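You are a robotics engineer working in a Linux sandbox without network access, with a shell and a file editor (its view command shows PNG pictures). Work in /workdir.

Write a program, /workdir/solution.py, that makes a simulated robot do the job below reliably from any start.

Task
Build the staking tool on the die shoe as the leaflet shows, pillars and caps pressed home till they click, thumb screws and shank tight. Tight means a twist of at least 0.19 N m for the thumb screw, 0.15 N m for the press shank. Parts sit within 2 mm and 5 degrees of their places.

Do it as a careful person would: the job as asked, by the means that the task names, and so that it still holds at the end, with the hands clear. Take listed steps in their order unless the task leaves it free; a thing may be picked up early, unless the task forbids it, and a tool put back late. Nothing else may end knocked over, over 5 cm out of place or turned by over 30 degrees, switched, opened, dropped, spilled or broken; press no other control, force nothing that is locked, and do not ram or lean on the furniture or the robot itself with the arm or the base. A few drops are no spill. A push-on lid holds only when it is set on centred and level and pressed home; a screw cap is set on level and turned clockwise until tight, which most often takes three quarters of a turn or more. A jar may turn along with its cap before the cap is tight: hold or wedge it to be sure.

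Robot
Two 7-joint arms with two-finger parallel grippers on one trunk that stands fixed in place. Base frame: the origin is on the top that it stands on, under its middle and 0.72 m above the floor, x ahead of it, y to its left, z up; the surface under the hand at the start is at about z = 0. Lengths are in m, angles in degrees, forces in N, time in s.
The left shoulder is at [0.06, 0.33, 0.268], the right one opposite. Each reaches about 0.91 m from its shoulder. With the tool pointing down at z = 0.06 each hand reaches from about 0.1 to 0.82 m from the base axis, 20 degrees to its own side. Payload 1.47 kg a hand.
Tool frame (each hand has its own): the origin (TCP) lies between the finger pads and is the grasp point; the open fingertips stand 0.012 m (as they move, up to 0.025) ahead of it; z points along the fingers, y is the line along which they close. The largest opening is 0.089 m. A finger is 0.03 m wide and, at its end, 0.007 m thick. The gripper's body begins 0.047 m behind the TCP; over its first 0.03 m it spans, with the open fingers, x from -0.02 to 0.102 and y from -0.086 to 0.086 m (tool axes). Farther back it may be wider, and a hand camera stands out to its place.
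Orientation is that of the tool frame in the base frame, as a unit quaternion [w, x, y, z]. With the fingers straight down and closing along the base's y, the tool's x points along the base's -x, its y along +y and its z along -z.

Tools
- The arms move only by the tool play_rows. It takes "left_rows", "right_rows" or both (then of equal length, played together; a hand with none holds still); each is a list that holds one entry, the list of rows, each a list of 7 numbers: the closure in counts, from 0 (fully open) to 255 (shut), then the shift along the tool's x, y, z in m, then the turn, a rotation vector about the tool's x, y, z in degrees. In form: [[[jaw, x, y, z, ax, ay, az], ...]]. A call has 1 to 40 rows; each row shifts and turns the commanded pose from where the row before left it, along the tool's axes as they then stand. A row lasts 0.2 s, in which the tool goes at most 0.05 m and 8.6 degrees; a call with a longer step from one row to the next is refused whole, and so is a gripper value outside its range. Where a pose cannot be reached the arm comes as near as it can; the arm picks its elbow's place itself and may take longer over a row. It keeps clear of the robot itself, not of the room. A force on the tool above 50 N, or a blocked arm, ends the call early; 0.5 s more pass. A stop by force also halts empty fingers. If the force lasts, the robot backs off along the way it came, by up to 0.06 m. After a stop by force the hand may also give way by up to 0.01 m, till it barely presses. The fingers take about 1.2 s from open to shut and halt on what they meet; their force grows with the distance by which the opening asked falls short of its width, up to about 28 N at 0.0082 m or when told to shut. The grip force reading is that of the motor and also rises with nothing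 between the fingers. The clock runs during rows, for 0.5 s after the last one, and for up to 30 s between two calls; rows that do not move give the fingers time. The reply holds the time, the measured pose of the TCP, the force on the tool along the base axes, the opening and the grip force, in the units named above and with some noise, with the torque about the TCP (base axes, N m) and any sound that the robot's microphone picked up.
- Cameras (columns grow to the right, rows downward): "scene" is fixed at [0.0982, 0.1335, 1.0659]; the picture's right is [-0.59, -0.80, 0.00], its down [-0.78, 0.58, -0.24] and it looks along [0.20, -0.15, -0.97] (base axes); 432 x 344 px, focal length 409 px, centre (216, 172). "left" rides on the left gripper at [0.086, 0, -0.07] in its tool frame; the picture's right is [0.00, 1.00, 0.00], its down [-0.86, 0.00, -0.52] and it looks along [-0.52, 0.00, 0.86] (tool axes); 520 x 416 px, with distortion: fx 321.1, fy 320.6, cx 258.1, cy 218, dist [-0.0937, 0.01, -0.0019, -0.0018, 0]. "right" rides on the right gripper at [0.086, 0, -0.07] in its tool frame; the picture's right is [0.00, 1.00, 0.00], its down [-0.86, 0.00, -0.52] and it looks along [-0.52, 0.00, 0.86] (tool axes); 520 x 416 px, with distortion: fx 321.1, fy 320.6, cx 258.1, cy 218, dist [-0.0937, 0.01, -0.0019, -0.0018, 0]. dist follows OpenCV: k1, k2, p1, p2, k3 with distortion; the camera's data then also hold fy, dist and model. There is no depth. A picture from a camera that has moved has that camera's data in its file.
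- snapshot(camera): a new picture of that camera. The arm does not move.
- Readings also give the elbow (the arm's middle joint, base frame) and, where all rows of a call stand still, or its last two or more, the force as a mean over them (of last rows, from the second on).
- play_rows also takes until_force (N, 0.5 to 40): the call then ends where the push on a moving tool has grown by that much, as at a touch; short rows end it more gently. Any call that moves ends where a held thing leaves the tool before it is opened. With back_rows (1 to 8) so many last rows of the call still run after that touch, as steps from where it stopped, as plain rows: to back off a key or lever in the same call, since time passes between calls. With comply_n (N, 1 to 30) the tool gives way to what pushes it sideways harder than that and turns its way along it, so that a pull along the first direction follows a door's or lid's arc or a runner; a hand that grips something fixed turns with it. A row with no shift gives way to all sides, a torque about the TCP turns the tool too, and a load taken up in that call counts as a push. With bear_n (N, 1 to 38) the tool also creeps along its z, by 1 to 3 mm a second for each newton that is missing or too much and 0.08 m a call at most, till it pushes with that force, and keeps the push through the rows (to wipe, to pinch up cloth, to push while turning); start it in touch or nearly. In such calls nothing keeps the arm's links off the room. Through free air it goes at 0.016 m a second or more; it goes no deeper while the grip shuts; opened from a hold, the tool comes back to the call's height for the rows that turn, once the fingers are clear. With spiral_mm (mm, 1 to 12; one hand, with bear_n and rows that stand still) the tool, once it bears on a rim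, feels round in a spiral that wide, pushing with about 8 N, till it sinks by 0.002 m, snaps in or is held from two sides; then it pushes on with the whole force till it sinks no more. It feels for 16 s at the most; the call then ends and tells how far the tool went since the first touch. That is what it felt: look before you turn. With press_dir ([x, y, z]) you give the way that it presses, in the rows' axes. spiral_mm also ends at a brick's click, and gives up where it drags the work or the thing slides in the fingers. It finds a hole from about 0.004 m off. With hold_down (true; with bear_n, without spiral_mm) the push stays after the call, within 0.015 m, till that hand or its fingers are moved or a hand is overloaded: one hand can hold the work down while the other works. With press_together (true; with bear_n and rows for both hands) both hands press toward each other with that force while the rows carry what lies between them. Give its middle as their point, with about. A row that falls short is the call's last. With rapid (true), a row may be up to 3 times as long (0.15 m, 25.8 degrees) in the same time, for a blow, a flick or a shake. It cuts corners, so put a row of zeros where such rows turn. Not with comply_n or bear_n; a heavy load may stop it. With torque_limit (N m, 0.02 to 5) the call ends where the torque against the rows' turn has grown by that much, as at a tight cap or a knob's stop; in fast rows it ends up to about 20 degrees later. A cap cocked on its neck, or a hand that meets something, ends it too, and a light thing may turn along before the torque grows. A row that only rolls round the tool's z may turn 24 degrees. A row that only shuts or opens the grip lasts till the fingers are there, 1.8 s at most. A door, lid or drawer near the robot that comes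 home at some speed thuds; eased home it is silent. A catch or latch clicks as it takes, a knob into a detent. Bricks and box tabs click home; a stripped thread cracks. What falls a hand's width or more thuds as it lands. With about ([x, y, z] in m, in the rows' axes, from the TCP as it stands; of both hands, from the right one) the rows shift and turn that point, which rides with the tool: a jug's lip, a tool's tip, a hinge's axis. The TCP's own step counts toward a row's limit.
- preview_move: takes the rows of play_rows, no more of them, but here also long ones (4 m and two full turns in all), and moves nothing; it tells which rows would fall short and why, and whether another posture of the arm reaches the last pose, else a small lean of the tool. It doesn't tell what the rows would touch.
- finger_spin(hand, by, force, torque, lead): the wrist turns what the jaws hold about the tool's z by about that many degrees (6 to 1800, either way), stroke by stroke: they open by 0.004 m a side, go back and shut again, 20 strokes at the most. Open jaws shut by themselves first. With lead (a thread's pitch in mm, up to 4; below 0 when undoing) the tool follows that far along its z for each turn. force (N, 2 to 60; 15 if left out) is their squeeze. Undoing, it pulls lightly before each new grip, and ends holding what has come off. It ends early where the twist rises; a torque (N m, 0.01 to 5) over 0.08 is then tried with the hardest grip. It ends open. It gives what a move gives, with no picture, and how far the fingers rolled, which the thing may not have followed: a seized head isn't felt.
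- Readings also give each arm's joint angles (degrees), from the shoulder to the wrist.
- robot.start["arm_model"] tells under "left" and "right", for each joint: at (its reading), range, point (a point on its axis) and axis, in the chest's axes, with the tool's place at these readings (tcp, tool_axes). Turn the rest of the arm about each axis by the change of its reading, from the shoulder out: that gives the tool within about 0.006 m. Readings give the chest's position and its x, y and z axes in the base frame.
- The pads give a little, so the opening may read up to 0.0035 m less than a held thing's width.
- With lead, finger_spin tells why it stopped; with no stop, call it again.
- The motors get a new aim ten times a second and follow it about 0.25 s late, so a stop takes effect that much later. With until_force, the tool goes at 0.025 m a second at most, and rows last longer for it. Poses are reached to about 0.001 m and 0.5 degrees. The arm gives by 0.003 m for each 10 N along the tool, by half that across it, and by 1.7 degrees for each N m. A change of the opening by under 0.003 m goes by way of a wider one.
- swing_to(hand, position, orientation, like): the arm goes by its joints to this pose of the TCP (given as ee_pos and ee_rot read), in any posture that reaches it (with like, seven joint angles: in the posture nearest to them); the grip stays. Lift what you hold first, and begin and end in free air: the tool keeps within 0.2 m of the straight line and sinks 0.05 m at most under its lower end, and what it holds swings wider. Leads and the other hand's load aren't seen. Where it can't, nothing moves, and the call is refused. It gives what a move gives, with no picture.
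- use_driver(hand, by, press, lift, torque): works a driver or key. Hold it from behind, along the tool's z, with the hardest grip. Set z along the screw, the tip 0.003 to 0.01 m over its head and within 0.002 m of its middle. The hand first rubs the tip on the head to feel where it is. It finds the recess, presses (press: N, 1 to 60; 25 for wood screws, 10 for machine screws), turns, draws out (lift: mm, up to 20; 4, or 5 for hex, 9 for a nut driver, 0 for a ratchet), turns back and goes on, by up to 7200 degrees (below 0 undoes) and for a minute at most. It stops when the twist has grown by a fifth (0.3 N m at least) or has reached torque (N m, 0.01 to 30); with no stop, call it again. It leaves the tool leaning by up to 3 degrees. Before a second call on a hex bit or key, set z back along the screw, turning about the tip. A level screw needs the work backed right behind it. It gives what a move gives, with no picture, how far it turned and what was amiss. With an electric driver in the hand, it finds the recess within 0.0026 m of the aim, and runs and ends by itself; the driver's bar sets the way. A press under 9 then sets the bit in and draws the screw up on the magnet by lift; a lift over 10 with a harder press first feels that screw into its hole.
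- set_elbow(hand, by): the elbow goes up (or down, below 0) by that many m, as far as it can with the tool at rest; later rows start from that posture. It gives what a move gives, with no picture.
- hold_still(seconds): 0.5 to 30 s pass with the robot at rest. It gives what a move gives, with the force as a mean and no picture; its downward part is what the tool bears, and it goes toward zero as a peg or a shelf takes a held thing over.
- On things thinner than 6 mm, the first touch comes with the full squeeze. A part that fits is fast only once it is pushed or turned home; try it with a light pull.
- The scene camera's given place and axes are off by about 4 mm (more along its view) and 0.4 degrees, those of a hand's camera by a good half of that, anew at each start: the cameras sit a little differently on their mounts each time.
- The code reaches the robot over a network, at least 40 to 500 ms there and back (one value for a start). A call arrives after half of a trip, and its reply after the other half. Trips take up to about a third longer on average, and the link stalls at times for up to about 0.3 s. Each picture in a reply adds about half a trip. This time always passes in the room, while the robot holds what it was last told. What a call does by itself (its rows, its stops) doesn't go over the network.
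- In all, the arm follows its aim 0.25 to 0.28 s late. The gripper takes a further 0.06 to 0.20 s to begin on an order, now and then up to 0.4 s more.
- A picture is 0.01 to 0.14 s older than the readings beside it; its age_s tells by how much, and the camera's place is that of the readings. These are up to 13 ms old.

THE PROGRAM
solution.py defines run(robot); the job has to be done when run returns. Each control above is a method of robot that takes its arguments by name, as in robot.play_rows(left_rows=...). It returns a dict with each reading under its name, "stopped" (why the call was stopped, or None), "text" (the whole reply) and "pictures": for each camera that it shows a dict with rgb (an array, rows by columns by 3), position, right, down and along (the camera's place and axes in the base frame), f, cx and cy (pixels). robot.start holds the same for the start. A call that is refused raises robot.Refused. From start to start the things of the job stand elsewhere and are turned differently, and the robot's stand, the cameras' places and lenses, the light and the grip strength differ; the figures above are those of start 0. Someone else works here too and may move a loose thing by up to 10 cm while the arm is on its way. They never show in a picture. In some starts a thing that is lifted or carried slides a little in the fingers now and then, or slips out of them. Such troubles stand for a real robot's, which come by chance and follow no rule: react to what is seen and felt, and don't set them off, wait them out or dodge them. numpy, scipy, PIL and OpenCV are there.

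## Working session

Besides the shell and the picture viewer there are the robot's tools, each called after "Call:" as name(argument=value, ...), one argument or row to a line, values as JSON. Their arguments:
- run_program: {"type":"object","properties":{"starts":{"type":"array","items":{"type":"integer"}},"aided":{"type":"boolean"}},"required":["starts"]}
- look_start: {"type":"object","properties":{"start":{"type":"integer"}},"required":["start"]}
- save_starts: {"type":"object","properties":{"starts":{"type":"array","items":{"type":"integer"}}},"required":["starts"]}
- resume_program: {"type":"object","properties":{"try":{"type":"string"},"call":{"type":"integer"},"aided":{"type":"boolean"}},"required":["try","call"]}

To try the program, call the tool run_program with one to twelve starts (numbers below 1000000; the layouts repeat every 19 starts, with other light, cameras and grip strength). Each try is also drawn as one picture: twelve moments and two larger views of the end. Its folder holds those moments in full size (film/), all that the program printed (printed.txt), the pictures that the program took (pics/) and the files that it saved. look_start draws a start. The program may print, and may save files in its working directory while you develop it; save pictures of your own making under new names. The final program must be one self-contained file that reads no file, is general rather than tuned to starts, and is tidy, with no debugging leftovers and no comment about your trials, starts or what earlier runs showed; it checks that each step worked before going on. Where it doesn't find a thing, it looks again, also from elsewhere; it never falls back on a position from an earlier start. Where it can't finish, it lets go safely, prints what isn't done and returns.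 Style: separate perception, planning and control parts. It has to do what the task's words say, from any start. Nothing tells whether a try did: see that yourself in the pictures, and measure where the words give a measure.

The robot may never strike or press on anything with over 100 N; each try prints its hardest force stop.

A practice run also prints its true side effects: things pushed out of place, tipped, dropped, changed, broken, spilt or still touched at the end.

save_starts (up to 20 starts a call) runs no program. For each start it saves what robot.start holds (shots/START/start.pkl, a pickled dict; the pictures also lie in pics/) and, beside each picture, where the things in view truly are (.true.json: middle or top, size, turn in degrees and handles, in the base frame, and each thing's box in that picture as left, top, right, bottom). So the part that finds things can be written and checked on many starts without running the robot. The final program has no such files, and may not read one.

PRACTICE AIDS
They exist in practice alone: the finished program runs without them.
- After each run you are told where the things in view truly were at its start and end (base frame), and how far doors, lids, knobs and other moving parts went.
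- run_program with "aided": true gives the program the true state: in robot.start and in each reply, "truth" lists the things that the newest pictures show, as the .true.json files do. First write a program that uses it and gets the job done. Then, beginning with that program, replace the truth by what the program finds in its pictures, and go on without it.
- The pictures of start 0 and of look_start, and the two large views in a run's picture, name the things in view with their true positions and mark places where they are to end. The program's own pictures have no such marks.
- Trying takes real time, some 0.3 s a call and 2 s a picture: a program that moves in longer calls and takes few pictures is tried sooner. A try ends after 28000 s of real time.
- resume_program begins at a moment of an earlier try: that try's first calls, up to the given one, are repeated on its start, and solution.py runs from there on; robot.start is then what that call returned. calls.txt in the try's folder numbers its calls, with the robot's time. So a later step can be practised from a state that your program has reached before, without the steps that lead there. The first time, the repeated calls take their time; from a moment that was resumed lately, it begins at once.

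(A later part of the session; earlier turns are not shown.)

```bash
cd /workdir; cat dev/src/50_job*
```

```text
# ==================================================================================================
# The job
# ==================================================================================================

@dataclass(frozen=True)
class Step:
    """A part's place in the tool, in millimetres along the shoe and above the table.

    foot is where its lower end comes to rest and entry where that first meets its hole or pin. deck is
    the surface around it, and leeway how far above its place it may be let go. touch is the force
    with which to feel for the entry. A threaded part is then screwed down by travel.
    """
    shape: Shape
    offset: float
    foot: float
    entry: float
    deck: float
    leeway: float = 0
    touch: float = 5
    clicks: bool = False
    lead: float = 0
    travel: float = 0


def both(shape, offset, **place):
    return [Step(shape, side * offset, **place) for side in (-1, 1)]


LOWER_STEPS = [*both(DOWEL, 23, foot=4, entry=20, deck=20, leeway=8),
               Step(ANVIL, 0, foot=20, entry=34, deck=20, leeway=3),
               *both(POST, 47, foot=4, entry=20, deck=20, leeway=8),
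               *both(PILLAR, 72, foot=4, entry=20, deck=20, leeway=6, clicks=True),
               *both(SPRING, 72, foot=20, entry=96, deck=20, leeway=40),
               Step(PLATE, 0, foot=68, entry=96, deck=62),
               *both(PUNCH, 7, foot=44, entry=80, deck=80, leeway=20, touch=2.5),
               Step(BACKING, 0, foot=80, entry=88, deck=80)]
SCREW_STEPS = both(SCREW, 33, foot=79.4, entry=96, deck=96, leeway=6, touch=3.5, lead=1, travel=4.4)
SHANK_STEP = Step(SHANK, 0, foot=96.3, entry=96.3, deck=96, lead=1.5, travel=7.3)
CAP_STEPS = both(CAP, 72, foot=87, entry=96, deck=80, leeway=2, clicks=True)

PARTS = {BACKING: 1, PLATE: 1, SPRING: 2, ANVIL: 1, SCREW: 2, POST: 2, CAP: 2, PILLAR: 2, SHANK: 1, PUNCH: 2, DOWEL: 2}
PECKS = np.vstack([np.zeros(3), ring(1.3 * MM, 0, 6), ring(2.6 * MM, 0, 10)])
TIGHTENING_TORQUE = 0.3
CLICK_FORCE = 38
AWKWARD = 4
TOLERANCE = 1.7 * MM


class Unfinished(Exception):
    """The job cannot go on."""


class Workcell:
    """The two arms over the table, of which one works while the other is parked."""

    def __init__(self, robot):
        self.link = Link(robot)
        self.scene = Scene(self.link.keep_alive)
        self.arms = {side: Arm(self.link, side) for side in ("left", "right")}
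        self.planner = Planner({side: arm.chain for side, arm in self.arms.items()}, self.scene)
        self.trunk = trunk_solids(arm.chain.shoulder for arm in self.arms.values())
        self.arm = self.arms["left"]

    def postures(self, *sides):
        return {side: self.arms[side].posture for side in sides or self.arms}

    def park(self, arm):
        park = self.planner.parks[arm.side]
        if np.linalg.norm(origin(arm.frame) - origin(park.frame)) > 0.08:
            self._cross(arm, park, None)

    def travel(self, reach, load=None):
        """Brings an arm to the clear air over a pose, and makes it the working one."""
        self.arm = self.arms[reach.side]
        for arm in self.arms.values():
            if arm is not self.arm:
                self.park(arm)
        self._cross(self.arm, reach, load)

    def _cross(self, arm, reach, load):
        route = self.planner.route(Reach(0, arm.side, arm.aim, arm.posture, arm.opening), reach, load)
        try:
            if not route:
                raise Mishap("there is no clear way")
            if route[0].frame[2, 3] > arm.aim[2, 3] + 2 * MM:
                arm.move(route[0].frame)
            if not load:
                arm.set_opening(reach.opening)
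            for stop in route[1:]:
                arm.swing(stop)
            if route[-1].frame[2, 3] > reach.frame[2, 3] + 2 * MM and not arm.can_move(reach.frame):
                raise Mishap("the pose is out of reach")
        except Dropped:
            raise
        except Mishap:
            self.planner.failed.append(reach)
            raise

    def snapshot(self):
        picture = self.link.call("snapshot", camera=self.arm.side)["pictures"][self.arm.side]
        return View(picture, self.arm.camera, self.trunk + [solid for arm in self.arms.values() for solid in arm.solids()])

    def look(self, point, distance, tilt, count=1, sides=()):
        """Up to count views of a point, from different directions."""
        views = []
        for _ in range(count + 3):
            reach = self.planner.view(point, distance, tilt, self.postures(*sides), [origin(view.frame) for view in views])
            if reach is None:
                break
            try:
                self.travel(reach)
            except Mishap as mishap:
                print(f"No view from there: {mishap}")
                continue
            views.append(self.snapshot())
            if len(views) == count:
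                break
        if not views:
            raise Mishap("no camera gets a view of it")
        return views

    def scan(self, xs, ys, distance, tilt=0, jitter=0):
        """Views of a grid of points on the table, each by the arm on its side."""
        views = []
        for number, y in enumerate(sorted(ys, reverse=self.arm.side == "left")):
            for x in xs[::(-1) ** number]:
                point = np.array([x, y, 0]) + jitter * self.scene.rng.uniform(-1, 1, 3) * [1, 1, 0]
                for leaflet in self.scene.all_of(LEAFLET):
                    low, high = leaflet.bounds()
                    if low[1] < point[1] < high[1]:
                        point[0] = min(point[0], low[0] - 0.05)
                with contextlib.suppress(Mishap):
                    views += self.look(point, distance, tilt, sides=["left" if y > 0 else "right"])
        return views


class Job:
    """Finds the parts and builds them into the tool, step by step."""

    def __init__(self, robot):
        self.cell = Workcell(robot)
        self.scene, self.planner = self.cell.scene, self.cell.planner
        self.fitted = {}
        self.load = None
        self.tasks = ([(self.fit, step) for step in LOWER_STEPS + SCREW_STEPS]
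                      + [(self.fasten, step) for step in SCREW_STEPS[::-1]]
                      + [(self.fit, SHANK_STEP), (self.fasten, SHANK_STEP)]
                      + [(self.fit, step) for step in CAP_STEPS])

    def run(self):
        try:
            self.explore()
            while self.tasks:
                task, step = self.tasks[0]
                task(step)
                print(f"Done: {task.__name__} the {step.shape.name}")
                self.tasks.pop(0)
        except (Unfinished, Mishap) as reason:
            print(f"Stopped: {reason}. Not done: "
                  + ", ".join(f"{task.__name__} the {step.shape.name}" for task, step in self.tasks))
        self.withdraw()

    def persist(self, attempt, step, tries):
        """Repeats an attempt at a step, recovering from its mishaps. Returns whether it worked in the end."""
        for _ in range(tries):
            try:
                if attempt(step):
                    return True
            except Mishap as mishap:
                self.recover(mishap, step.shape)
        return False

    # ---------------------------------------------------------------------------------------------- finding

    def explore(self):
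        """Finds the fixtures from high up, calibrates the cameras on them and takes stock of the parts."""
        for jitter in (0, 0.06, 0.1):
            self.scene.fixtures = []
            self.scene.find_fixtures(self.cell.scan([0.4], (0.68, 0.36, 0.08, -0.08, -0.42), 0.52, jitter=jitter))
            if self.scene.all_of(SHOE) and self.scene.all_of(LEAFLET):
                break
        else:
            raise Unfinished("the die shoe and the leaflet aren't both in sight")
        views = []
        for side in sorted(self.cell.arms, key=lambda side: side != self.cell.arm.side):
            outward = 1 if side == "left" else -1
            views += self.cell.scan((0.17, 0.36, 0.55), outward * np.array([0.11, 0.33, 0.55]), 0.33)
            with contextlib.suppress(Mishap):
                views += self.cell.look(self.scene.all_of(SHOE)[0].position, 0.23, 30, count=3, sides=[side])
        self.scene.take_stock(views, {BACKING: 1, PLATE: 1}, TABLE)
        self.scene.calibrate(views)
        self.scene.take_stock(views, PARTS, TABLE)
        self.scene.update_clutter(views)

    def search(self, shape, near=None):
        """Looks for the missing parts of a shape about a point, or else all over the table."""
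        if near is None:
            views = self.cell.scan((0.15, 0.35, 0.55), np.linspace(-0.55, 0.55, 6), 0.3, tilt=15, jitter=0.05)
        else:
            views = self.cell.look(near * [1, 1, 0], 0.3, 25, count=3)
        self.scene.review(views)
        self.scene.take_stock(views, {shape: PARTS[shape]}, TABLE if near is None else around(near, 0.25))
        self.scene.update_clutter(views)

    def locate(self, shape):
        """A loose part of this shape, just seen from close by."""
        shoe, surveys = self.scene.all_of(SHOE)[0], 0
        for _ in range(12):
            known = [part for part in self.scene.loose if part.shape is shape]
            if not known:
                if surveys == 3:
                    break
                if surveys:
                    self.scene.phantoms.clear()
                self.search(shape)
                surveys += 1
                continue
            part = min(known, key=lambda part: np.linalg.norm(part.position - shoe.position))
            try:
                views = self.cell.look(part.position, 0.22, 25, count=2)
            except Mishap:
                self.scene.loose.remove(part)
                raise
            moved = self.scene.relocate(part, views)
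            if moved is None:
                self.search(shape, part.position)
                continue
            self.scene.update_clutter(views)
            if moved < 0.04:
                return part
        raise Unfinished(f"no {shape.name} is to be found")

    # ---------------------------------------------------------------------------------------------- handling

    def pick(self, part, plan):
        """Takes a part up, and notes how it sits in the hand."""
        self.cell.travel(plan.pick)
        arm = self.cell.arm
        part.frame = plan.pick.frame @ inverse(plan.grip.tool)
        if arm.move(plan.pick.frame, 5 * MM, until_force=5) and arm.aim[2, 3] > plan.pick.frame[2, 3] + 2 * MM:
            self.planner.failed.append(plan.pick)
            raise Mishap("the hand met something on its way down")
        fit = self.scene.settle(part, [self.cell.snapshot()], ON_SURFACE, 2 * MM)
        seen = fit.frame if fit.quality > CONVINCING else part.frame
        if fit.quality < -0.1 or np.linalg.norm(origin(seen) - part.position) > 3.5 * MM:
            raise Mishap("it is no longer between the fingers")
        held = inverse(plan.grip.tool)
        held[[0, 2], 3] = (inverse(arm.frame) @ seen)[[0, 2], 3]
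        arm.set_opening(0)
        if not plan.grip.width - 4 * MM < arm.opening < plan.grip.width + 3 * MM:
            self.planner.failed.append(plan.pick)
            raise Mishap("the fingers didn't close on it as expected")
        self.scene.loose.remove(part)
        self.load = Thing(part.shape, held)
        if arm.move(shift(0.02 * Z) @ arm.aim, 2 * MM, until_force=part.shape.weight + 7):
            self.load = None
            self.scene.loose.append(part)
            self.planner.failed.append(plan.pick)
            raise Mishap("it is stuck")

    def carry(self, place, goal, height):
        """Brings the load this high over a goal frame."""
        self.cell.travel(place, self.load)
        if self.cell.arm.move(shift(height * Z) @ goal @ inverse(self.load.frame), 5 * MM, until_force=6):
            raise Mishap("it met something on its way down")

    def sight(self, goal):
        """Looks how the load sits in the hand by now. Returns the tool's frame that puts it at a goal frame."""
        arm = self.cell.arm
        if not arm.holding:
            raise Dropped("the hand is empty")
        part = Thing(self.load.shape, arm.frame @ self.load.frame)
        fit = self.scene.track(part, self.cell.snapshot(), slip_freedom(self.load, arm.frame, arm.opening))
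        self.load.frame = inverse(arm.frame) @ fit.frame
        return goal @ inverse(self.load.frame)

    def let_go(self, opening):
        """Opens the fingers and draws them up clear of the part."""
        arm, top = self.cell.arm, Thing(self.load.shape, self.cell.arm.aim @ self.load.frame).bounds()[1, 2]
        arm.set_opening(opening)
        self.load = None
        arm.rise(top + 0.03 - lowest(arm.aim, hand_boxes(opening)[:1]))

    def set_down(self, place, goal):
        """Puts the load down on the mat."""
        shape = self.load.shape
        self.carry(place, goal, 12 * MM)
        tool = self.sight(goal)
        self.cell.arm.move(shift(5 * MM * Z) @ tool)
        self.cell.arm.move(shift(-5 * MM * Z) @ tool, 1 * MM, until_force=3)
        self.let_go(place.opening)
        self.scene.loose.append(Thing(shape, goal))

    def restage(self, part, direct):
        """Moves a part to the open mat if there is no direct transfer, or only an awkward one. Returns whether it did."""
        if direct and direct.pick.cost < AWKWARD:
            return False
        plan = self.planner.restaging(part, self.cell.arm.side)
        if direct and (plan is None or plan.pick.cost > direct.pick.cost - 2):
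            return False
        if plan is None:
            raise Mishap("there is no way to grip it")
        self.pick(part, plan)
        self.set_down(plan.place, plan.place.frame @ inverse(plan.grip.tool))
        return True

    def insert(self, step, seat, place, drop):
        """Feels the load into its seat, down to the height for letting go. Returns how high it is then."""
        arm, entry = self.cell.arm, (step.entry - step.foot) * MM
        for peck in PECKS:
            home = shift(peck) @ self.sight(seat)
            if angle_between(home[:3, 2], place.frame[:3, 2]) > 15:
                break
            arm.move(shift((entry + 4 * MM) * Z) @ home)
            arm.push(shift((entry - 7 * MM) * Z) @ home, step.touch, step.touch / 5 * MM)
            if arm.aim[2, 3] - home[2, 3] < max(entry - 4 * MM, 2.5 * MM):
                arm.push(shift((drop if drop > MM else -5 * MM) * Z) @ home, 6, 2 * MM)
                return arm.aim[2, 3] - home[2, 3]
            arm.rise(7 * MM)
        raise Mishap("it doesn't go in")

    def press(self, part, force, slack=0):
        """Presses on a part with the fingertips. Returns whether it is at its height, or by the slack below."""
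        opening = PILLAR.size[0] + 5.5 * MM if part.shape is SPRING else 0
        reach = self.planner.above(part, 0, opening, self.cell.postures())
        if reach is None:
            raise Mishap("it is out of reach")
        self.cell.travel(reach)
        arm, deepest = self.cell.arm, shift(-(4 * MM + slack) * Z) @ reach.frame
        if arm.move(deepest, 3 * MM, until_force=4):
            arm.move(shift(-force / 3 * MM * Z) @ deepest, 1 * MM, until_force=force)
        height = arm.frame[2, 3] - reach.frame[2, 3]
        arm.rise(0.03)
        return -TOLERANCE - slack < height < TOLERANCE

    def turn_head(self, step, degrees):
        """Turns a threaded part by its head while that makes headway. Returns whether it met the torque."""
        opening = step.shape.size[0] + 13 * MM
        reach = self.planner.above(self.fitted[step], 11 * MM, opening, self.cell.postures())
        if reach is None:
            raise Mishap("it is out of reach")
        self.cell.travel(reach)
        arm = self.cell.arm
        if arm.move(reach.frame, 4 * MM, until_force=5):
            raise Mishap("the hand met something on its way down")
        tight = False
        while not tight and abs(arm.frame[2, 3] - reach.frame[2, 3]) < (step.travel + 3) * MM:
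            before = arm.frame[2, 3]
            tight = arm.spin(degrees, step.lead * MM, TIGHTENING_TORQUE)
            if abs(before - arm.frame[2, 3]) < 0.7 * step.lead * MM:
                break
        arm.set_opening(opening)
        arm.rise(0.04)
        return tight

    def recover(self, mishap, shape):
        """Gets the hand free and clear after a mishap, and finds a part that it has lost."""
        for _ in range(3):
            print(f"Trouble with the {shape.name}: {mishap}")
            arm = self.cell.arm
            try:
                if self.load and arm.holding:
                    self.put_away()
                elif self.load:
                    self.load = None
                    self.search(shape, origin(arm.frame))
                elif arm.holding:
                    arm.set_opening(arm.opening + 6 * MM)
                return
            except Mishap as again:
                mishap = again
        if self.load:
            self.let_go(self.cell.arm.opening + 10 * MM)

    def put_away(self):
        """Puts the load down on the open mat, as upright as the present grip allows."""
        found = self.planner.put_down(self.load, self.cell.arm.side, origin(self.cell.arm.frame))
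        if found is None:
            raise Mishap("there is no room to put it down")
        self.set_down(found, found.frame @ self.load.frame)

    def withdraw(self):
        for arm in self.cell.arms.values():
            try:
                self.cell.park(arm)
            except Mishap as mishap:
                print(f"The {arm.side} arm stays where it is: {mishap}")

    # ---------------------------------------------------------------------------------------------- the steps

    def seat(self, step, host):
        frame = self.scene.all_of(host)[0].frame @ shift(step.offset * MM * X)
        frame[2, 3] = step.foot * MM + step.shape.size[2] / 2
        return frame

    def berth(self, step):
        yaws = ALL_AROUND if isinstance(step.shape, Turned) else (0, 180)
        return Berth(self.seat(step, BACKING if step.lead else SHOE), yaws, step.deck * MM, step.leeway * MM,
                     axial=step is SHANK_STEP)

    def fit(self, step):
        """Brings a part to its place and makes sure that it sits there."""
        if not self.persist(self.bring, step, 12):
            raise Unfinished(f"the {step.shape.name} doesn't get to its place")

    def bring(self, step):
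        """One attempt at fitting a part. Returns whether it sits in its place."""
        if step not in self.fitted:
            if step.lead:
                self.measure_backing()
            part, berth = self.locate(step.shape), self.berth(step)
            plan = self.planner.transfer(part, berth, self.cell.arm.side)
            if self.restage(part, plan):
                return False
            self.pick(part, plan)
            if self.mount(step, berth, plan):
                return True
        if self.press_home(step):
            return True
        self.scene.take_out(self.fitted.pop(step))
        return False

    def mount(self, step, berth, plan):
        """Puts the load in its place. Returns whether it was felt, heard and seen to arrive there."""
        arm, sounds = self.cell.arm, self.cell.link.sounds
        sounds.clear()
        seat = shift(-plan.drop * Z) @ plan.place.frame @ inverse(plan.grip.tool)
        self.carry(plan.place, seat, (step.entry - step.foot + 12) * MM)
        height = self.insert(step, seat, plan.place, plan.drop)
        if step is SHANK_STEP:
            arm.spin(240, step.lead * MM, TIGHTENING_TORQUE)
        part = self.fitted[step] = Thing(step.shape, berth.frame)
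        self.scene.built.append(part)
        self.let_go(plan.place.opening)
        seen = self.scene.settle(part, [self.cell.snapshot()], UP_AND_DOWN, 2 * MM)
        return (max(abs(height), abs(seen.frame[2, 3] - part.position[2])) < 1.5 * MM and seen.quality > CONVINCING
                and ("snap" in sounds or not step.clicks) and step.shape is not BACKING)

    def press_home(self, step):
        """Presses on a part in its place. Returns whether it sits right."""
        if not self.press(self.fitted[step], CLICK_FORCE if step.clicks else 10, step.travel * MM):
            return False
        return step.shape is not BACKING or self.measure_backing() < TOLERANCE

    def measure_backing(self):
        """Notes where the backing plate lies. Returns how far its holes are from the threads below."""
        backing = self.scene.all_of(BACKING)[0]
        views = self.cell.look(backing.position, 0.17, 25, count=2)
        backing.frame = self.scene.settle(backing, views, ON_SURFACE, 2 * MM).frame
        return max(np.linalg.norm(origin(self.seat(step, BACKING) - self.seat(step, SHOE))) for step in SCREW_STEPS)

    def fasten(self, step):
        """Screws a threaded part down until it is tight. One that won't go down is undone and set in anew."""
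        for _ in range(3):
            if self.persist(self.tighten, step, 2):
                return
            self.persist(lambda step: not self.turn_head(step, -1800), step, 2)
            self.scene.take_out(self.fitted.pop(step))
            self.fit(step)
        raise Unfinished(f"the {step.shape.name} doesn't get tight")

    def tighten(self, step):
        """Returns whether the part ends tight and all the way down."""
        part = self.fitted[step]
        part.frame = self.seat(step, SHOE if step.shape is SCREW else BACKING)
        if not self.turn_head(step, 1800):
            return False
        part.frame = shift(-step.travel * MM * Z) @ part.frame
        return self.press(part, 5)


def run(robot):
    Job(robot).run()
```

```bash
cd /workdir; cat dev/src/25_scene*; cat dev/src/40_control*; cat dev/src/15_body*
```

```text
# ==================================================================================================
# Perception: what is on the table
# ==================================================================================================

TABLE = np.array([(0.02, -0.66), (0.68, 0.66)])
ROOM = np.array([(0.1, -1.1), (0.9, 1.1)])
HOLE_DEPTH = 16 * MM
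CONVINCING = 0.3
SLIP, SLIP_COST = 2 * MM, 0.02


class Clutter:
    """The cells above the table that are filled by things of no known shape."""

    LAYERS = np.arange(4, 64, 8) * MM

    def __init__(self):
        self.grid = Grid(TABLE, 4 * MM)
        self.full = np.zeros((len(self.LAYERS), *self.grid.size), bool)

    def update(self, views):
        mats = [AGREEMENT[MAT].take(view.codes[::2, ::2]) for view in views]
        bare = [np.float32(mat > 0.6) for mat in mats]
        strange = [cv2.erode(np.float32((mat < 0.3) & (view.expected == MAT)), None) for mat, view in zip(mats, views)]
        for full, height in zip(self.full, self.LAYERS):
            against, seen = self.grid.gather(views, bare, height)
            votes = self.grid.gather(views, strange, height)[0]
            full[:] = np.where(seen >= 2, (votes > 1.5) & (against < 0.3 * votes), full & (against < 0.5))

    def cloud(self):
        stacks = np.logical_and.accumulate(self.full)
        return np.vstack([self.grid.points(np.argwhere(full), height) for full, height in zip(stacks, self.LAYERS)])


class Scene:
    """The fixtures, the loose parts, the parts built into the tool, and the clutter among them."""

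    def __init__(self, keep_alive):
        self.keep_alive = keep_alive
        self.fixtures, self.loose, self.built = [], [], []
        self.phantoms = []
        self.clutter = Clutter()
        self.rng = np.random.default_rng(0)

    def things(self):
        return self.fixtures + self.built + self.loose

    def all_of(self, *shapes):
        return [thing for thing in self.things() if thing.shape in shapes]

    def take_out(self, part):
        """Counts a part as loose that was thought to be built in."""
        self.built.remove(part)
        self.loose.append(part)

    def draw(self, views, without=()):
        self.keep_alive()
        for view in views:
            view.draw([thing for thing in self.things() if thing not in without])

    def find_fixtures(self, views):
        """Looks for the leaflets, the rack and the die shoe."""
        self.fixtures = []
        for shape, region in ((LEAFLET, ROOM), (LEAFLET, ROOM), (RACK, TABLE), (SHOE, TABLE)):
            self.draw(views)
            fits = search(shape, views, [(region, 0)], shape.rests, ON_SURFACE, 1, self.rng)
            if fits and fits[0].quality > CONVINCING:
                self.fixtures.append(Thing(shape, fits[0].frame))

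    def calibrate(self, views):
        """Settles the cameras' errors, together with the places of the flat things that they show."""
        marks = [thing for thing in self.things() if isinstance(thing.shape, Block) and thing.axis[2] > 0.99]
        self.draw(views, without=marks)
        calibrate(marks, views, self.rng)
        for leaflet in self.all_of(LEAFLET):
            leaflet.frame = self.settle(leaflet, views, ON_SURFACE, 0.02).frame

    def take_stock(self, views, wanted, region):
        """Looks in the region for the wanted parts, a count for each shape, that aren't yet known."""
        self.draw(views)
        for shape, total in wanted.items():
            missing = total - len(self.all_of(shape))
            for fit in self._search(shape, views, region, missing) if missing > 0 else ():
                part = Thing(shape, fit.frame)
                others = self.built + self.loose + [thing for thing in self.phantoms if thing.shape is shape]
                if len(self.all_of(shape)) < total and not any(part.overlaps(other) for other in others):
                    self.loose.append(part)
                    for view in views:
                        view.add(part)

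    def review(self, views):
        """Forgets the loose parts that these views show to be gone."""
        self.draw(views, without=self.loose)
        for part in list(self.loose):
            support, cover = evidence(part.shape, part.frame[None], views)
            if cover > 0.8 and support < 0 and refine(part.shape, part.frame, views, ON_SURFACE).quality < 0.1:
                self.loose.remove(part)

    def update_clutter(self, views):
        self.draw(views)
        self.clutter.update(views)

    def relocate(self, part, views):
        """Finds a loose part anew in close views. Returns how far it has moved, or None if it is gone."""
        self.loose.remove(part)
        self.review(views)
        self.draw(views)
        fits = self._search(part.shape, views, around(part.position, 0.13), 1)
        askew = self.settle(Thing(part.shape, fits[0].frame if fits else part.frame), views, ANY_WAY, 4 * MM)
        if askew.quality > CONVINCING and askew.merit > (1.3 * fits[0].merit if fits else 0.25):
            fits = [askew]
        if not fits:
            self.phantoms.append(part)
            return None
        moved = np.linalg.norm(origin(fits[0].frame) - part.position)
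        part.frame = fits[0].frame
        self.loose = [other for other in self.loose if not other.overlaps(part)] + [part]
        return moved

    def _search(self, shape, views, region, count):
        """Convincing fits on the table and on what stands in the region, with a bias for usual poses."""
        self.keep_alive()
        surfaces = [(region, 0)]
        for base in self.fixtures + self.built:
            low, high = base.bounds()
            part = np.array([np.maximum(low[:2], region[0]), np.minimum(high[:2], region[1])])
            if type(base.shape) is Block and (part[1] - part[0] > 0.02).all():
                surfaces += [(part, high[2])] + [(part, high[2] - HOLE_DEPTH)] * (base in self.fixtures)
        fits = search(shape, views, surfaces, shape.rests, ON_SURFACE, count, self.rng)
        return sorted((fit for fit in fits if fit.quality > CONVINCING and fit.merit > 0.25),
                      key=lambda fit: -fit.merit * (0.85 if fit.frame[2, 2] < -0.9 else 1))

    def settle(self, thing, views, freedom, reach):
        """The best fit of a thing near where it is thought to be. It stays there unless that fits worse."""
        self.draw(views, without=[thing])
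        start = climb(thing.shape, np.array([thing.frame] * 2), views, freedom, reach, self.rng)
        fits = [refine(thing.shape, frame, views, freedom, reach / 2) for frame in (thing.frame, *start)]
        return max(fits, key=lambda fit: fit.merit + 0.08 * (fit is fits[0]))

    def track(self, part, view, freedom):
        """The fit of a part that may have slipped; the farther that would be, the more evidence it takes."""
        self.draw([view], without=[part])
        spread = scaled(freedom, part.shape, SLIP)
        slips = self.rng.normal(size=(1200, 6)) * self.rng.uniform(size=(1200, 1)) * 3 * freedom.any(axis=0)
        support = evidence(part.shape, nudge(part.frame, slips @ spread.T), [view])[0]
        likely = slips[np.argsort(SLIP_COST * np.linalg.norm(slips, axis=1) - support)[:5]]
        fits = [refine(part.shape, part.frame, [view], freedom, SLIP, slip) for slip in (np.zeros(6), *likely)]
        slips = [np.linalg.pinv(spread) @ twist_between(part.frame, fit.frame) for fit in fits]
        return max(zip(fits, slips), key=lambda pair: pair[0].merit - SLIP_COST * np.linalg.norm(pair[1]))[0]


def slip_freedom(load, tool, opening):
    """The ways in which a held part may have moved: it sags between the pads, and swivels and rocks in them."""
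    points = transform(load.frame, load.shape.cloud)
    beyond = np.maximum(np.abs(points[:, 0]) - PAD_HALF_WIDTH, points[:, 2] - tip_reach(opening)).clip(0)
    proud = np.abs(points[:, 1]) - 3 * beyond
    lever = tool[:3, :3] @ (load.position - points[proud > proud.max() - MM].mean(axis=0)) / load.shape.radius
    closing = tool[:3, 1]
    across = unit(np.cross(closing, Z))
    shifts = [np.r_[way, 0, 0, 0] for way in (np.cross(across, closing), 0.15 * across, 0.15 * closing)]
    turns = [np.r_[np.cross(axis, lever), axis] for axis in (0.5 * closing, 0.5 * across * isinstance(load.shape, Turned))]
    return np.column_stack([*shifts, *turns, np.zeros(6)])



# ==================================================================================================
# Control
# ==================================================================================================

class Mishap(Exception):
    """Something went wrong from which the job may recover."""


class Dropped(Mishap):
    """The part has left the hand."""


class Link:
    """Passes calls to the robot, and keeps its latest readings and what it has heard."""

    def __init__(self, robot):
        self.robot, self.readings, self.sounds = robot, dict(robot.start), []
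        self._last_call = time.monotonic()

    def keep_alive(self):
        """Breaks a long silence, so that the connection stays up while the program computes."""
        if time.monotonic() - self._last_call > 20:
            self.call("hold_still", seconds=0.5)

    def call(self, control, **arguments):
        try:
            reply = getattr(self.robot, control)(**arguments)
        except self.robot.Refused as refusal:
            raise Mishap(f"the robot refused: {refusal}") from refusal
        self._last_call = time.monotonic()
        self.readings.update(reply)
        self.sounds += (reply.get("heard") or "").replace(",", " ").split()
        return reply


class Arm:
    """One arm with its gripper and camera. It keeps track of the pose that it was last told to take."""

    def __init__(self, link, side):
        self.link, self.side = link, side
        self.chain = Chain(link.readings, side)
        self.camera = Camera(link.readings["pictures"][side])
        self._aim, self._jaw = self._measured(), 0

    def _reading(self, name):
        return self.link.readings[f"{self.side}_{name}"]

    def _measured(self):
        w, x, y, z = self._reading("ee_rot")
        return pose(Rotation.from_quat([x, y, z, w]).as_matrix(), self._reading("ee_pos"))

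    @property
    def frame(self):
        return shift(self.camera.bias) @ self._measured()

    @property
    def aim(self):
        return shift(self.camera.bias) @ self._aim

    @property
    def posture(self):
        return np.radians(self._reading("joint angles"))

    @property
    def opening(self):
        return self._reading("opening")

    @property
    def holding(self):
        return self._jaw == 255 and self.opening > 2 * MM

    def solids(self):
        corners = transform(self.frame, hand_corners(hand_boxes(self.opening)))
        return self.chain.links(self.posture) + [Solid(box) for box in corners]

    def _check(self, reply):
        """Raises if a move was cut short, upon which the arm aims at where it is."""
        if reply["stopped"]:
            self._aim = self._measured()
            raise (Dropped if "left the tool" in reply["stopped"] else Mishap)(reply["stopped"])

    def _play(self, rows, **options):
        return self.link.call("play_rows", **{f"{self.side}_rows": [rows]}, **options)

    def _rows(self, goal, step):
        """The frames along the straight way to a goal, and the rows that lead from one to the next."""
        twist = twist_between(self._aim, shift(-self.camera.bias) @ goal)
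        count = int(1 + max(np.linalg.norm(twist[:3]) / step, np.degrees(np.linalg.norm(twist[3:])) / 6))
        frames = nudge(self._aim, np.linspace(0 * twist, twist, count + 1))
        steps = [twist_between(np.eye(4), inverse(a) @ b) for a, b in zip(frames, frames[1:])]
        return frames, [[self._jaw, *change[:3].tolist(), *np.degrees(change[3:]).tolist()] for change in steps]

    def can_move(self, goal):
        reply = self.link.call("preview_move", **{f"{self.side}_rows": [self._rows(goal, 0.04)[1]]})
        return "fall short" not in reply["text"]

    def move(self, goal, step=0.025, until_force=None):
        """Goes straight to a pose. Returns whether a touch of the given force ended the move early."""
        frames, rows = self._rows(goal, step)
        way = unit(origin(frames[-1]) - origin(frames[0]))
        for first in range(0, len(rows), 40):
            reply = self._play(rows[first:first + 40], **{"until_force": until_force} if until_force else {})
            if "as much as was asked" in (reply["stopped"] or ""):
                nearest = frames[np.linalg.norm(origin(frames) - origin(self._measured()), axis=1).argmin()]
                self._aim = shift(way * (way @ (origin(self._measured()) - origin(nearest)))) @ nearest
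                return True
            self._check(reply)
        self._aim = frames[-1]
        return False

    def rise(self, height):
        self.move(shift(height * Z) @ self.aim)

    def push(self, goal, force, step):
        """Goes on toward a pose while each touch still gives way. Returns whether it ends in touch."""
        while True:
            before = origin(self.aim)
            touched = self.move(goal, step, force)
            if not touched or np.linalg.norm(origin(self.aim) - before) < 0.8 * MM:
                return touched

    def swing(self, reach):
        """Goes to a nearby pose by the joints or, where the robot finds no way, in a straight line."""
        goal = shift(-self.camera.bias) @ reach.frame
        x, y, z, w = Rotation.from_matrix(goal[:3, :3]).as_quat().tolist()
        try:
            reply = self.link.call("swing_to", hand=self.side, position=origin(goal).tolist(), orientation=[w, x, y, z],
                                   like=np.degrees(reach.posture).tolist())
        except Mishap:
            if not self.can_move(reach.frame):
                raise
            self.move(reach.frame)
        else:
            self._check(reply)
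            self._aim = goal

    def set_opening(self, opening):
        """Moves the fingers; at 0 they squeeze what is between them."""
        jaw = int(np.clip(round(255 * (1 - opening / FULL_OPENING)), 0, 255))
        if jaw != self._jaw:
            self._jaw = jaw
            self._check(self._play([[jaw, 0, 0, 0, 0, 0, 0]]))

    def spin(self, degrees, lead, torque):
        """Turns a threaded part between the fingers, which end open. Returns whether it met the torque."""
        reply = self.link.call("finger_spin", hand=self.side, by=degrees, force=25, torque=torque,
                               lead=float(np.sign(degrees) * lead / MM))
        self._aim, self._jaw = self._measured(), int(255 * (1 - self.opening / FULL_OPENING))
        return "twist" in (reply["stopped"] or "")

# ==================================================================================================
# The robot's own shape
# ==================================================================================================

DOWN = pose(np.diag([-1.0, 1, -1]))
FULL_OPENING = 0.089
PAD_HALF_WIDTH, PAD_LENGTH = 14 * MM, 36 * MM
CAMERA_IN_TOOL = pose(np.array([[0, 1, 0], [-0.855, 0, -0.5187], [-0.5187, 0, 0.855]]).T, [0.086, 0, -0.07])


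def tip_reach(opening):
    """How far the fingertips stand ahead of the TCP; the linkage carries them forward as they shut."""
    return np.sqrt(0.055 ** 2 - (0.0355 - (FULL_OPENING - opening) / 2) ** 2) - 0.030


def hand_boxes(opening):
    """The hand as boxes in the tool frame, rows of (low corner, high corner), from the fingertips back.

    The hand is alike on both sides of its xz plane, so one finger stands for both.
    """
    inner, tip = opening / 2 / MM, tip_reach(opening) / MM
    return np.array([((-15, inner, tip - 12), (15, inner + 7, tip)),
                     ((-15, inner, tip - 38), (15, inner + 11, tip - 12)),
                     ((-16, inner, tip - 56), (16, inner + 19, tip - 38)),
                     ((-18, -inner, -80), (18, min(inner + 54, 87), tip - 54)),
                     ((-22, -56, -80), (36, 56, -47)), ((-40, -56, -160), (42, 56, -77)),
                     ((70, -17, -105), (116, 17, -62)), ((36, -17, -135), (100, 17, -95))]) * MM


def hand_corners(boxes):
    """The corners of each box, and of its mirror image."""
    corners = np.array([box_corners(*box.T) for box in boxes])
    return np.concatenate([corners, corners * [1, -1, 1]])


def trunk_solids(shoulders):
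    """The columns under the shoulders, and the foot and bracket of the post between them."""
    columns = [np.vstack([ring(0.069, 0), ring(0.069, shoulder[2] + 0.05)]) + shoulder * [1, 1, 0]
               for shoulder in shoulders]
    post = [np.vstack([ring(0.058, 0), ring(0.058, 0.06)]), box_corners((-0.1, 0.065), (-0.028, 0.028), (0.06, 0.105))]
    return [Solid(corners) for corners in columns + post]


class Chain:
    """The kinematics of one arm, for many postures at once. Joint angles are in radians."""

    LINK_RADII = np.array([0.075, 0.07, 0.055, 0.05])
    STRAIGHT_ELBOW = np.radians(23)
    AGILITY = np.array([1, 1, 0.35, 1, 1, 1, 1])

    def __init__(self, start, side):
        model, chest = start["arm_model"][side], np.array(start["chest position"])
        self.reference, self.limits = np.radians(model["at"]), np.radians(model["range"])
        self.pivots, self.axes = np.array(model["point"]) + chest, unit(np.array(model["axis"]))
        self.tool = pose(np.array(model["tool_axes"]).T, np.array(model["tcp"]) + chest)
        self.shoulder = self.pivots[1]
        self.crosses = np.cross(np.eye(3), self.axes[:, None])

    def forward(self, postures):
        """The tool's frames, and the joints' pivots and axes."""
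        angles = (postures - self.reference)[..., None, None]
        turns = np.eye(3) + np.sin(angles) * self.crosses + (1 - np.cos(angles)) * (self.crosses @ self.crosses)
        moves = pose(turns, self.pivots - (turns @ self.pivots[..., None])[..., 0])
        frames = np.stack(list(itertools.accumulate(np.moveaxis(moves, -3, 0), np.matmul)), axis=-3)
        pivots = (frames[..., :3, :3] @ self.pivots[..., None])[..., 0] + origin(frames)
        return frames[..., -1, :, :] @ self.tool, pivots, (frames[..., :3, :3] @ self.axes[..., None])[..., 0]

    def upright(self, frames):
        """Elbow-up postures that face the frames, from which to solve for them."""
        heading = transform(frames, -0.25 * Z[None])[:, 0] - self.shoulder
        postures = np.tile([0, 0, 0, 2, 0, 1.14, 0], (len(frames), 1))
        postures[:, 0] = np.arctan2(heading[:, 1], heading[:, 0]) * np.sign(self.axes[0, 2])
        tools, _, axes = self.forward(postures)
        error = Rotation.from_matrix(frames[:, :3, :3] @ np.swapaxes(tools[:, :3, :3], 1, 2)).as_quat(canonical=True)
        postures[:, 6] = 2 * np.arctan2((error[:, :3] * axes[:, 6]).sum(axis=1), error[:, 3])
        return postures

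    def solve(self, frames, postures):
        """Postures near the given ones that bring the tool to the frames, and whether they do."""
        for _ in range(30):
            tools, pivots, axes = self.forward(postures)
            turns = Rotation.from_matrix(frames[:, :3, :3] @ np.swapaxes(tools[:, :3, :3], 1, 2)).as_rotvec()
            misses = np.c_[origin(frames) - origin(tools), 0.3 * turns]
            if np.abs(misses).max() < 0.2 * MM:
                break
            slopes = np.dstack([np.cross(axes, origin(tools)[:, None] - pivots), 0.3 * axes]) * self.AGILITY[:, None]
            normal = np.swapaxes(slopes, 1, 2) @ slopes + 1e-4 * np.eye(6)
            steps = (slopes @ np.linalg.solve(normal, misses[..., None]))[..., 0] * self.AGILITY
            postures = postures + steps / np.maximum(1, np.abs(steps).max(axis=1, keepdims=True) / 0.25)
        return (postures + np.pi) % (2 * np.pi) - np.pi, np.abs(misses).max(axis=1) < MM

    def spine(self, postures):
        """Points along the arm from the shoulder to the back of the hand, joined by its links."""
        tool, pivots, _ = self.forward(postures)
        back = transform(tool, np.array([[0, 0, -0.26], [0, 0, -0.16]]))
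        return np.concatenate([pivots[..., [1, 3, 5], :], back], axis=-2)

    def links(self, posture):
        """The arm as solids."""
        ball = np.vstack([np.eye(3), -np.eye(3), unit(box_corners(*[(-1, 1)] * 3))])
        spine = self.spine(posture)
        return [Solid(np.vstack([a + radius * ball, b + radius * ball]))
                for a, b, radius in zip(spine, spine[1:], self.LINK_RADII)]
```

```bash
cd /workdir; cat dev/off.py; cat dev/hook.py; cat dev/show.sh; cat tmp/a14.py
```

```text
import sys,time,pickle; sys.path.insert(0,'/workdir/dev')
from lib import *
from tools import load,grid,save
np.set_printoptions(precision=2,suppress=True,linewidth=160)
def quat(q): return Rotation.from_quat([q[1],q[2],q[3],q[0]]).as_matrix()
def views_of(log,cams=None,sel=None):
    st=log[0][2]; ch={s:Chain(st,s) for s in ('left','right')}
    cams=cams or {s:Camera(st['pictures'][s]) for s in ch}
    trunk=trunk_solids(c.shoulder for c in ch.values())
    out=[]; last=st
    for i,(n,k,r) in enumerate(log):
        if 'left_ee_pos' in r or 'right_ee_pos' in r: last={**last,**r}
        if n=='snapshot' and k['camera']!='scene' and (sel is None or i in sel):
            sol=list(trunk)
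            for s in ch:
                fr=shift(cams[s].bias)@pose(quat(last[s+'_ee_rot']),last[s+'_ee_pos'])
                sol+=ch[s].links(np.radians(last[s+'_joint angles']))+[Solid(b) for b in transform(fr,hand_corners(hand_boxes(last[s+'_opening'])))]
            v=View(r['pictures'][k['camera']],cams[k['camera']],sol); v.i=i; v.truth=r.get('truth',[]); v.last=last; v.side=k['camera']; v.state=r.get('state'); out.append(v)
    return out,cams
SHAPES={s.name:s for s in list(PARTS)+[SHOE,RACK,LEAFLET]}
def cams_at(log,i):
    st=log[0][2]; cams={s:Camera(st['pictures'][s]) for s in ('left','right')}
    for n,k,r in log[:i]:
        if n=='snapshot': cams[k['camera']].balance(r['pictures'][k['camera']]['rgb'])
    state=[r['state'] for n,k,r in log[:i+1] if 'state' in r][-1]
    for s in cams: cams[s].mount,cams[s].bias=state['cams'][s]
    return cams
def scene_of(state):
    sc=Scene(lambda:0)
    for n,f,kind in state['things']: getattr(sc,kind).append(Thing(SHAPES[n],f.copy()))
    return sc
def overlay(v,things,scale=1,col=(255,0,255),shade=False):
    im=cv2.resize(v.image,None,fx=scale,fy=scale,interpolation=cv2.INTER_CUBIC)
    if shade:
        m=cv2.resize(((v.expected==MOTLEY)|(v.depth<0)).astype(np.uint8),im.shape[1::-1],interpolation=cv2.INTER_NEAREST)>0
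        im[m]=(im[m]*0.7+np.array([60,0,60])).astype(np.uint8)
    for t in things:
        spun,_,seen=t.shape.face(t.frame[None],origin(v.frame))
        P=transform(spun[0],t.shape.edges.points)[seen[0]]
        uv,d=v.project(P)
        for (a,b),z in zip((uv+0.5)*scale-0.5,d):
            if z>0.03 and 0<=a<im.shape[1]-1 and 0<=b<im.shape[0]-1: im[int(round(b)),int(round(a))]=col
    return im
def crop(v,things,centre,half=0.04,out=260,**k):
    uv,d=v.project(np.array([centre])); h=half*FOCAL/d[0]; s=out/(2*h)
    M=np.array([[s,0,out/2-s*uv[0,0]],[0,s,out/2-s*uv[0,1]]])
    im=cv2.warpAffine(v.image,M,(out,out),flags=cv2.INTER_CUBIC)
    for t in things:
        spun,_,seen=t.shape.face(t.frame[None],origin(v.frame))
        q,_=v.project(transform(spun[0],t.shape.edges.points)[seen[0]])
        for a,b in q@M[:,:2].T+M[:,2]:
            if 0<=a<out-1 and 0<=b<out-1: im[int(round(b)),int(round(a))]=(255,0,255)
    return im
def alltruth(log,name):
    return np.array(sorted({tuple(t['centre'])+(t['tilt'],t['yaw']) for n,k,r in log for t in r.get('truth',[]) if t['name']==name})).reshape(-1,5)
def replay(run,i):
    """scene, planner and readings as of the last snapshot at or before call i"""
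    log=load(f'runs/{run}'); st=log[0][2]; last=dict(st)
    for n,k,r in log[:i+1]: last.update(r)
    sc=scene_of(last['state'])
    if 'clutter' in last['state']: sc.clutter.full=np.unpackbits(last['state']['clutter'])[:sc.clutter.full.size].reshape(sc.clutter.full.shape)>0
    return log,sc,Planner({k:Chain(st,k) for k in ('left','right')},sc),last
def reach_of(last,side): return Reach(0,side,pose(quat(last[side+'_ee_rot']),last[side+'_ee_pos']),np.radians(last[side+'_joint angles']),last[side+'_opening'])
def th(t): return '%s%s t%.0f'%(t.shape.name.split()[-1],(t.position*1000).round().astype(int),angle_between(t.axis,Z))
def rshow(r): return r and '%s c%.1f lean%.0f op%.0f q%s'%(r.side[0],r.cost,angle_between(r.frame[:3,2],-Z),r.opening*1000,np.degrees(r.posture).round().astype(int))
def pshow(r): return r and 'cost %.1f grip c%.1f tip%s w%.0f drop%.1f | %s | %s'%(r.cost,r.grip.cost,(transform(r.grip.tool,tip_reach(r.grip.width)*Z[None])[0][[0,2]]*1000).round(1),r.grip.width*1000,r.drop*1000,rshow(r.pick),rshow(r.place))
# ---- development tracing -------------------------------------------------------------------------
import sys, pickle, time, traceback, os, resource
np.set_printoptions(precision=1, suppress=True, linewidth=200)
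_J = {}


class Rec:
    def __init__(s, robot):
        s._r = robot; s.start = robot.start; s.Refused = robot.Refused; s.n = 0; s.t = 0; s.truth = []
        s._f = open('log.pkl', 'wb'); s._dump('start', {}, robot.start)

    def _dump(s, n, k, rep):
        pickle.dump((n, k, rep), s._f); s._f.flush()

    def __getattr__(s, n):
        f = getattr(s._r, n)

        def g(**k):
            try: rep = f(**k)
            except s.Refused as e: say('      REFUSED', n, e, np.array(k.get('position', 0)) * 1000, np.array(k.get('like', 0)), 'from', np.degrees(_J['job'].cell.arms[k.get('hand', 'left')].posture)); raise
            s.n += 1; s.t = rep.get('time_s', s.t); out = dict(rep)
            if n == 'snapshot':
                s.truth = rep.get('truth', []); j = _J['job']; sc = j.scene
                out['state'] = dict(things=[(t.shape.name, t.frame.copy(), kind) for kind in ('fixtures', 'built', 'loose') for t in getattr(sc, kind)],
                                    cams={a.side: (a.camera.mount.copy(), a.camera.bias.copy()) for a in j.cell.arms.values()},
                                    clutter=np.packbits(sc.clutter.full), load=j.load and (j.load.shape.name, j.load.frame.copy()))
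            if rep.get('heard'): say('      heard', rep['heard'])
            if any('out of reach' in key for key in rep): say('      OUT OF REACH', n)
            if n == 'finger_spin': say('      spin', k['by'], rep['stopped'], rep.get('fingers rolled'), 'z %.1f' % (rep[k['hand'] + '_ee_pos'][2] * 1000), 'w', rep[k['hand'] + '_opening'])
            s._dump(n, k, out); return rep
        return g


def say(*a):
    r = _J['rec']; print('[%d %.0fs c%.0f]' % (r.n, r.t, time.process_time()), *a)


def _vs(shape, frame):
    ts = [t for t in _J['rec'].truth if t['name'] == shape.name]
    if not ts: return ''
    t = min(ts, key=lambda t: np.linalg.norm(np.array(t['centre']) - origin(frame)))
    return 'est-true %s tilt %.0f/%s' % ((origin(frame) - t['centre']) * 1000, angle_between(frame[:3, 2], Z), t['tilt'])


def _wrap(cls, name, show):
    f = getattr(cls, name)

    def g(*a, **k):
        r = f(*a, **k)
        try: text = show(r, *a, **k)
        except Exception as e: text = 'show failed %r' % e
        if text: say('   ', name, text)
        return r
    setattr(cls, name, g)


def _reach(r): return '%s c%.1f lean%.0f op%.0f q%s' % (r.side[0], r.cost, angle_between(r.frame[:3, 2], -Z), r.opening * 1000, np.degrees(r.posture).round().astype(int))
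def _th(t): return '%s%s t%.0f' % (t.shape.name.split()[-1], (t.position[:3] * 1000).round().astype(int), angle_between(t.axis, Z))
_wrap(Scene, 'find_fixtures', lambda r, s, v: ' '.join(_th(t) + ' y%.1f' % np.degrees(np.arctan2(t.frame[1, 0], t.frame[0, 0])) for t in s.fixtures))
_wrap(Scene, 'calibrate', lambda r, s, v: ' '.join(_th(t) for t in s.fixtures) + str([np.r_[twist_between(np.eye(4), a.camera.mount), a.camera.bias] * np.repeat([1000, 57.3, 1000], 3) for a in _J['job'].cell.arms.values()]))
_wrap(Scene, 'take_stock', lambda r, s, v, w, reg: '%d views: ' % len(v) + ' '.join(_th(t) for t in s.loose if t.shape in w))
_wrap(Scene, 'relocate', lambda r, s, p, v: '%s moved %s %s' % (_th(p), r and round(r * 1000, 1), _vs(p.shape, p.frame)))
_wrap(Scene, 'settle', lambda r, s, t, v, f, reach: '%s m%.2f q%.2f d%s r%.1f %s' % (t.shape.name.split()[-1], r.merit, r.quality, (origin(r.frame) - t.position) * 1000, angle_between(r.frame[:3, 2], t.axis), _vs(t.shape, r.frame)))
_wrap(Scene, 'track', lambda r, s, t, v, f: '%s q%.2f d%s r%.1f %s' % (t.shape.name.split()[-1], r.quality, (origin(r.frame) - t.position) * 1000, angle_between(r.frame[:3, 2], t.axis), _vs(t.shape, r.frame)))
_wrap(Planner, 'transfer', lambda r, s, p, b, a: r and 'cost %.1f grip c%.1f tip%s drop%.1f | %s | %s' % (r.cost, r.grip.cost, transform(r.grip.tool, tip_reach(r.grip.width) * Z[None])[0][[0, 2]] * 1000, r.drop * 1000, _reach(r.pick), _reach(r.place)) or 'NONE')
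_wrap(Job, 'pick', lambda r, s, p, plan: 'opening %.1f of %.1f' % (s.cell.arm.opening * 1000, plan.grip.width * 1000))
_wrap(Arm, 'push', lambda r, s, goal, *a: 'touched %s short by %.1f F%s' % (r, (s.aim[2, 3] - goal[2, 3]) * 1000, np.array(s._reading('force'))))
_wrap(Job, 'insert', lambda r, *a: 'height %.1f' % (r * 1000))
_wrap(Job, 'press', lambda r, s, p, f, *a: 'force %s ok %s height %.1f' % (f, r, (s.cell.arm.frame[2, 3] - 0.03 - tip_reach(s.cell.arm.opening) - p.bounds()[1, 2]) * 1000))
_wrap(Job, 'measure_backing', lambda r, s: 'off %.1f' % (r * 1000))


def run(robot):
    real = sys.stdout
    sys.stdout = open('out.txt', 'w', buffering=1)
    _J['rec'] = Rec(robot); job = _J['job'] = Job(_J['rec'])
    try:
        globals().get('experiment', lambda job: job.run())(job)
    except Exception:
        traceback.print_exc(file=sys.stdout); traceback.print_exc(limit=-2, file=real)
    say('end; rss MB', resource.getrusage(resource.RUSAGE_SELF).ru_maxrss // 1024)
    sys.stdout = real
    print('left', len(job.tasks), 'troubles', open('out.txt').read().count('Trouble'))
#!/bin/bash
# show.sh run [from] [to]
sed -n "${2:-1},${3:-9999}p" runs/$1/out.txt | sed -E 's/ +/ /g; s/\[ /[/g; s/ c[0-9]+\]/]/; s/ q\[[^]]*\]//g; s/est-true/e/; s/tilt 0\/0//' | cut -c1-${W:-170}
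import sys; sys.path.insert(0,'/workdir/dev')
from off import *
class J: pass
def go(run,i,shape,step,near):
    log,sc,P,last=replay(run,i); j=J(); j.scene=sc; j.seat=lambda *a: Job.seat(j,*a)
    part=min([t for t in sc.loose if t.shape is shape],key=lambda t:np.linalg.norm(t.position[:2]-near)); t=time.time()
    print(run,th(part)); print('  D',pshow(P.transfer(part,Job.berth(j,step),'left'))); print('  R',pshow(P.restaging(part,'left')),'%.0fs'%(time.time()-t))
    return sc,P,part
if __name__=='__main__':
  k=sys.argv[1]
  if k=='a':
    go('014_start2',425,PUNCH,LOWER_STEPS[11],(.129,.251)); go('014_start12',520,PUNCH,LOWER_STEPS[11],(.153,.324)); go('014_start4',449,PUNCH,LOWER_STEPS[10],(.358,.19))
  else:
    go('014_start10',643,SCREW,SCREW_STEPS[0],(.257,.124)); go('014_start4',900,PUNCH,LOWER_STEPS[10],(.285,.084))
    log,sc,P,last=replay('014_start3',444); print(rshow(P.above(sc.built[-1],0,0.021,{k:P.parks[k].posture for k in P.parks})))
    sc.fixtures=[];sc.built=[];sc.loose=[];sc.clutter.full[:]=0
    for y in (.68,.36,.08): r=P.view(np.array([.4,y,0]),.52,0,{'left':P.parks['left'].posture}); print(rshow(r),origin(r.frame),origin(r.frame@CAMERA_IN_TOOL),(r.frame@CAMERA_IN_TOOL)[:3,2])
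```

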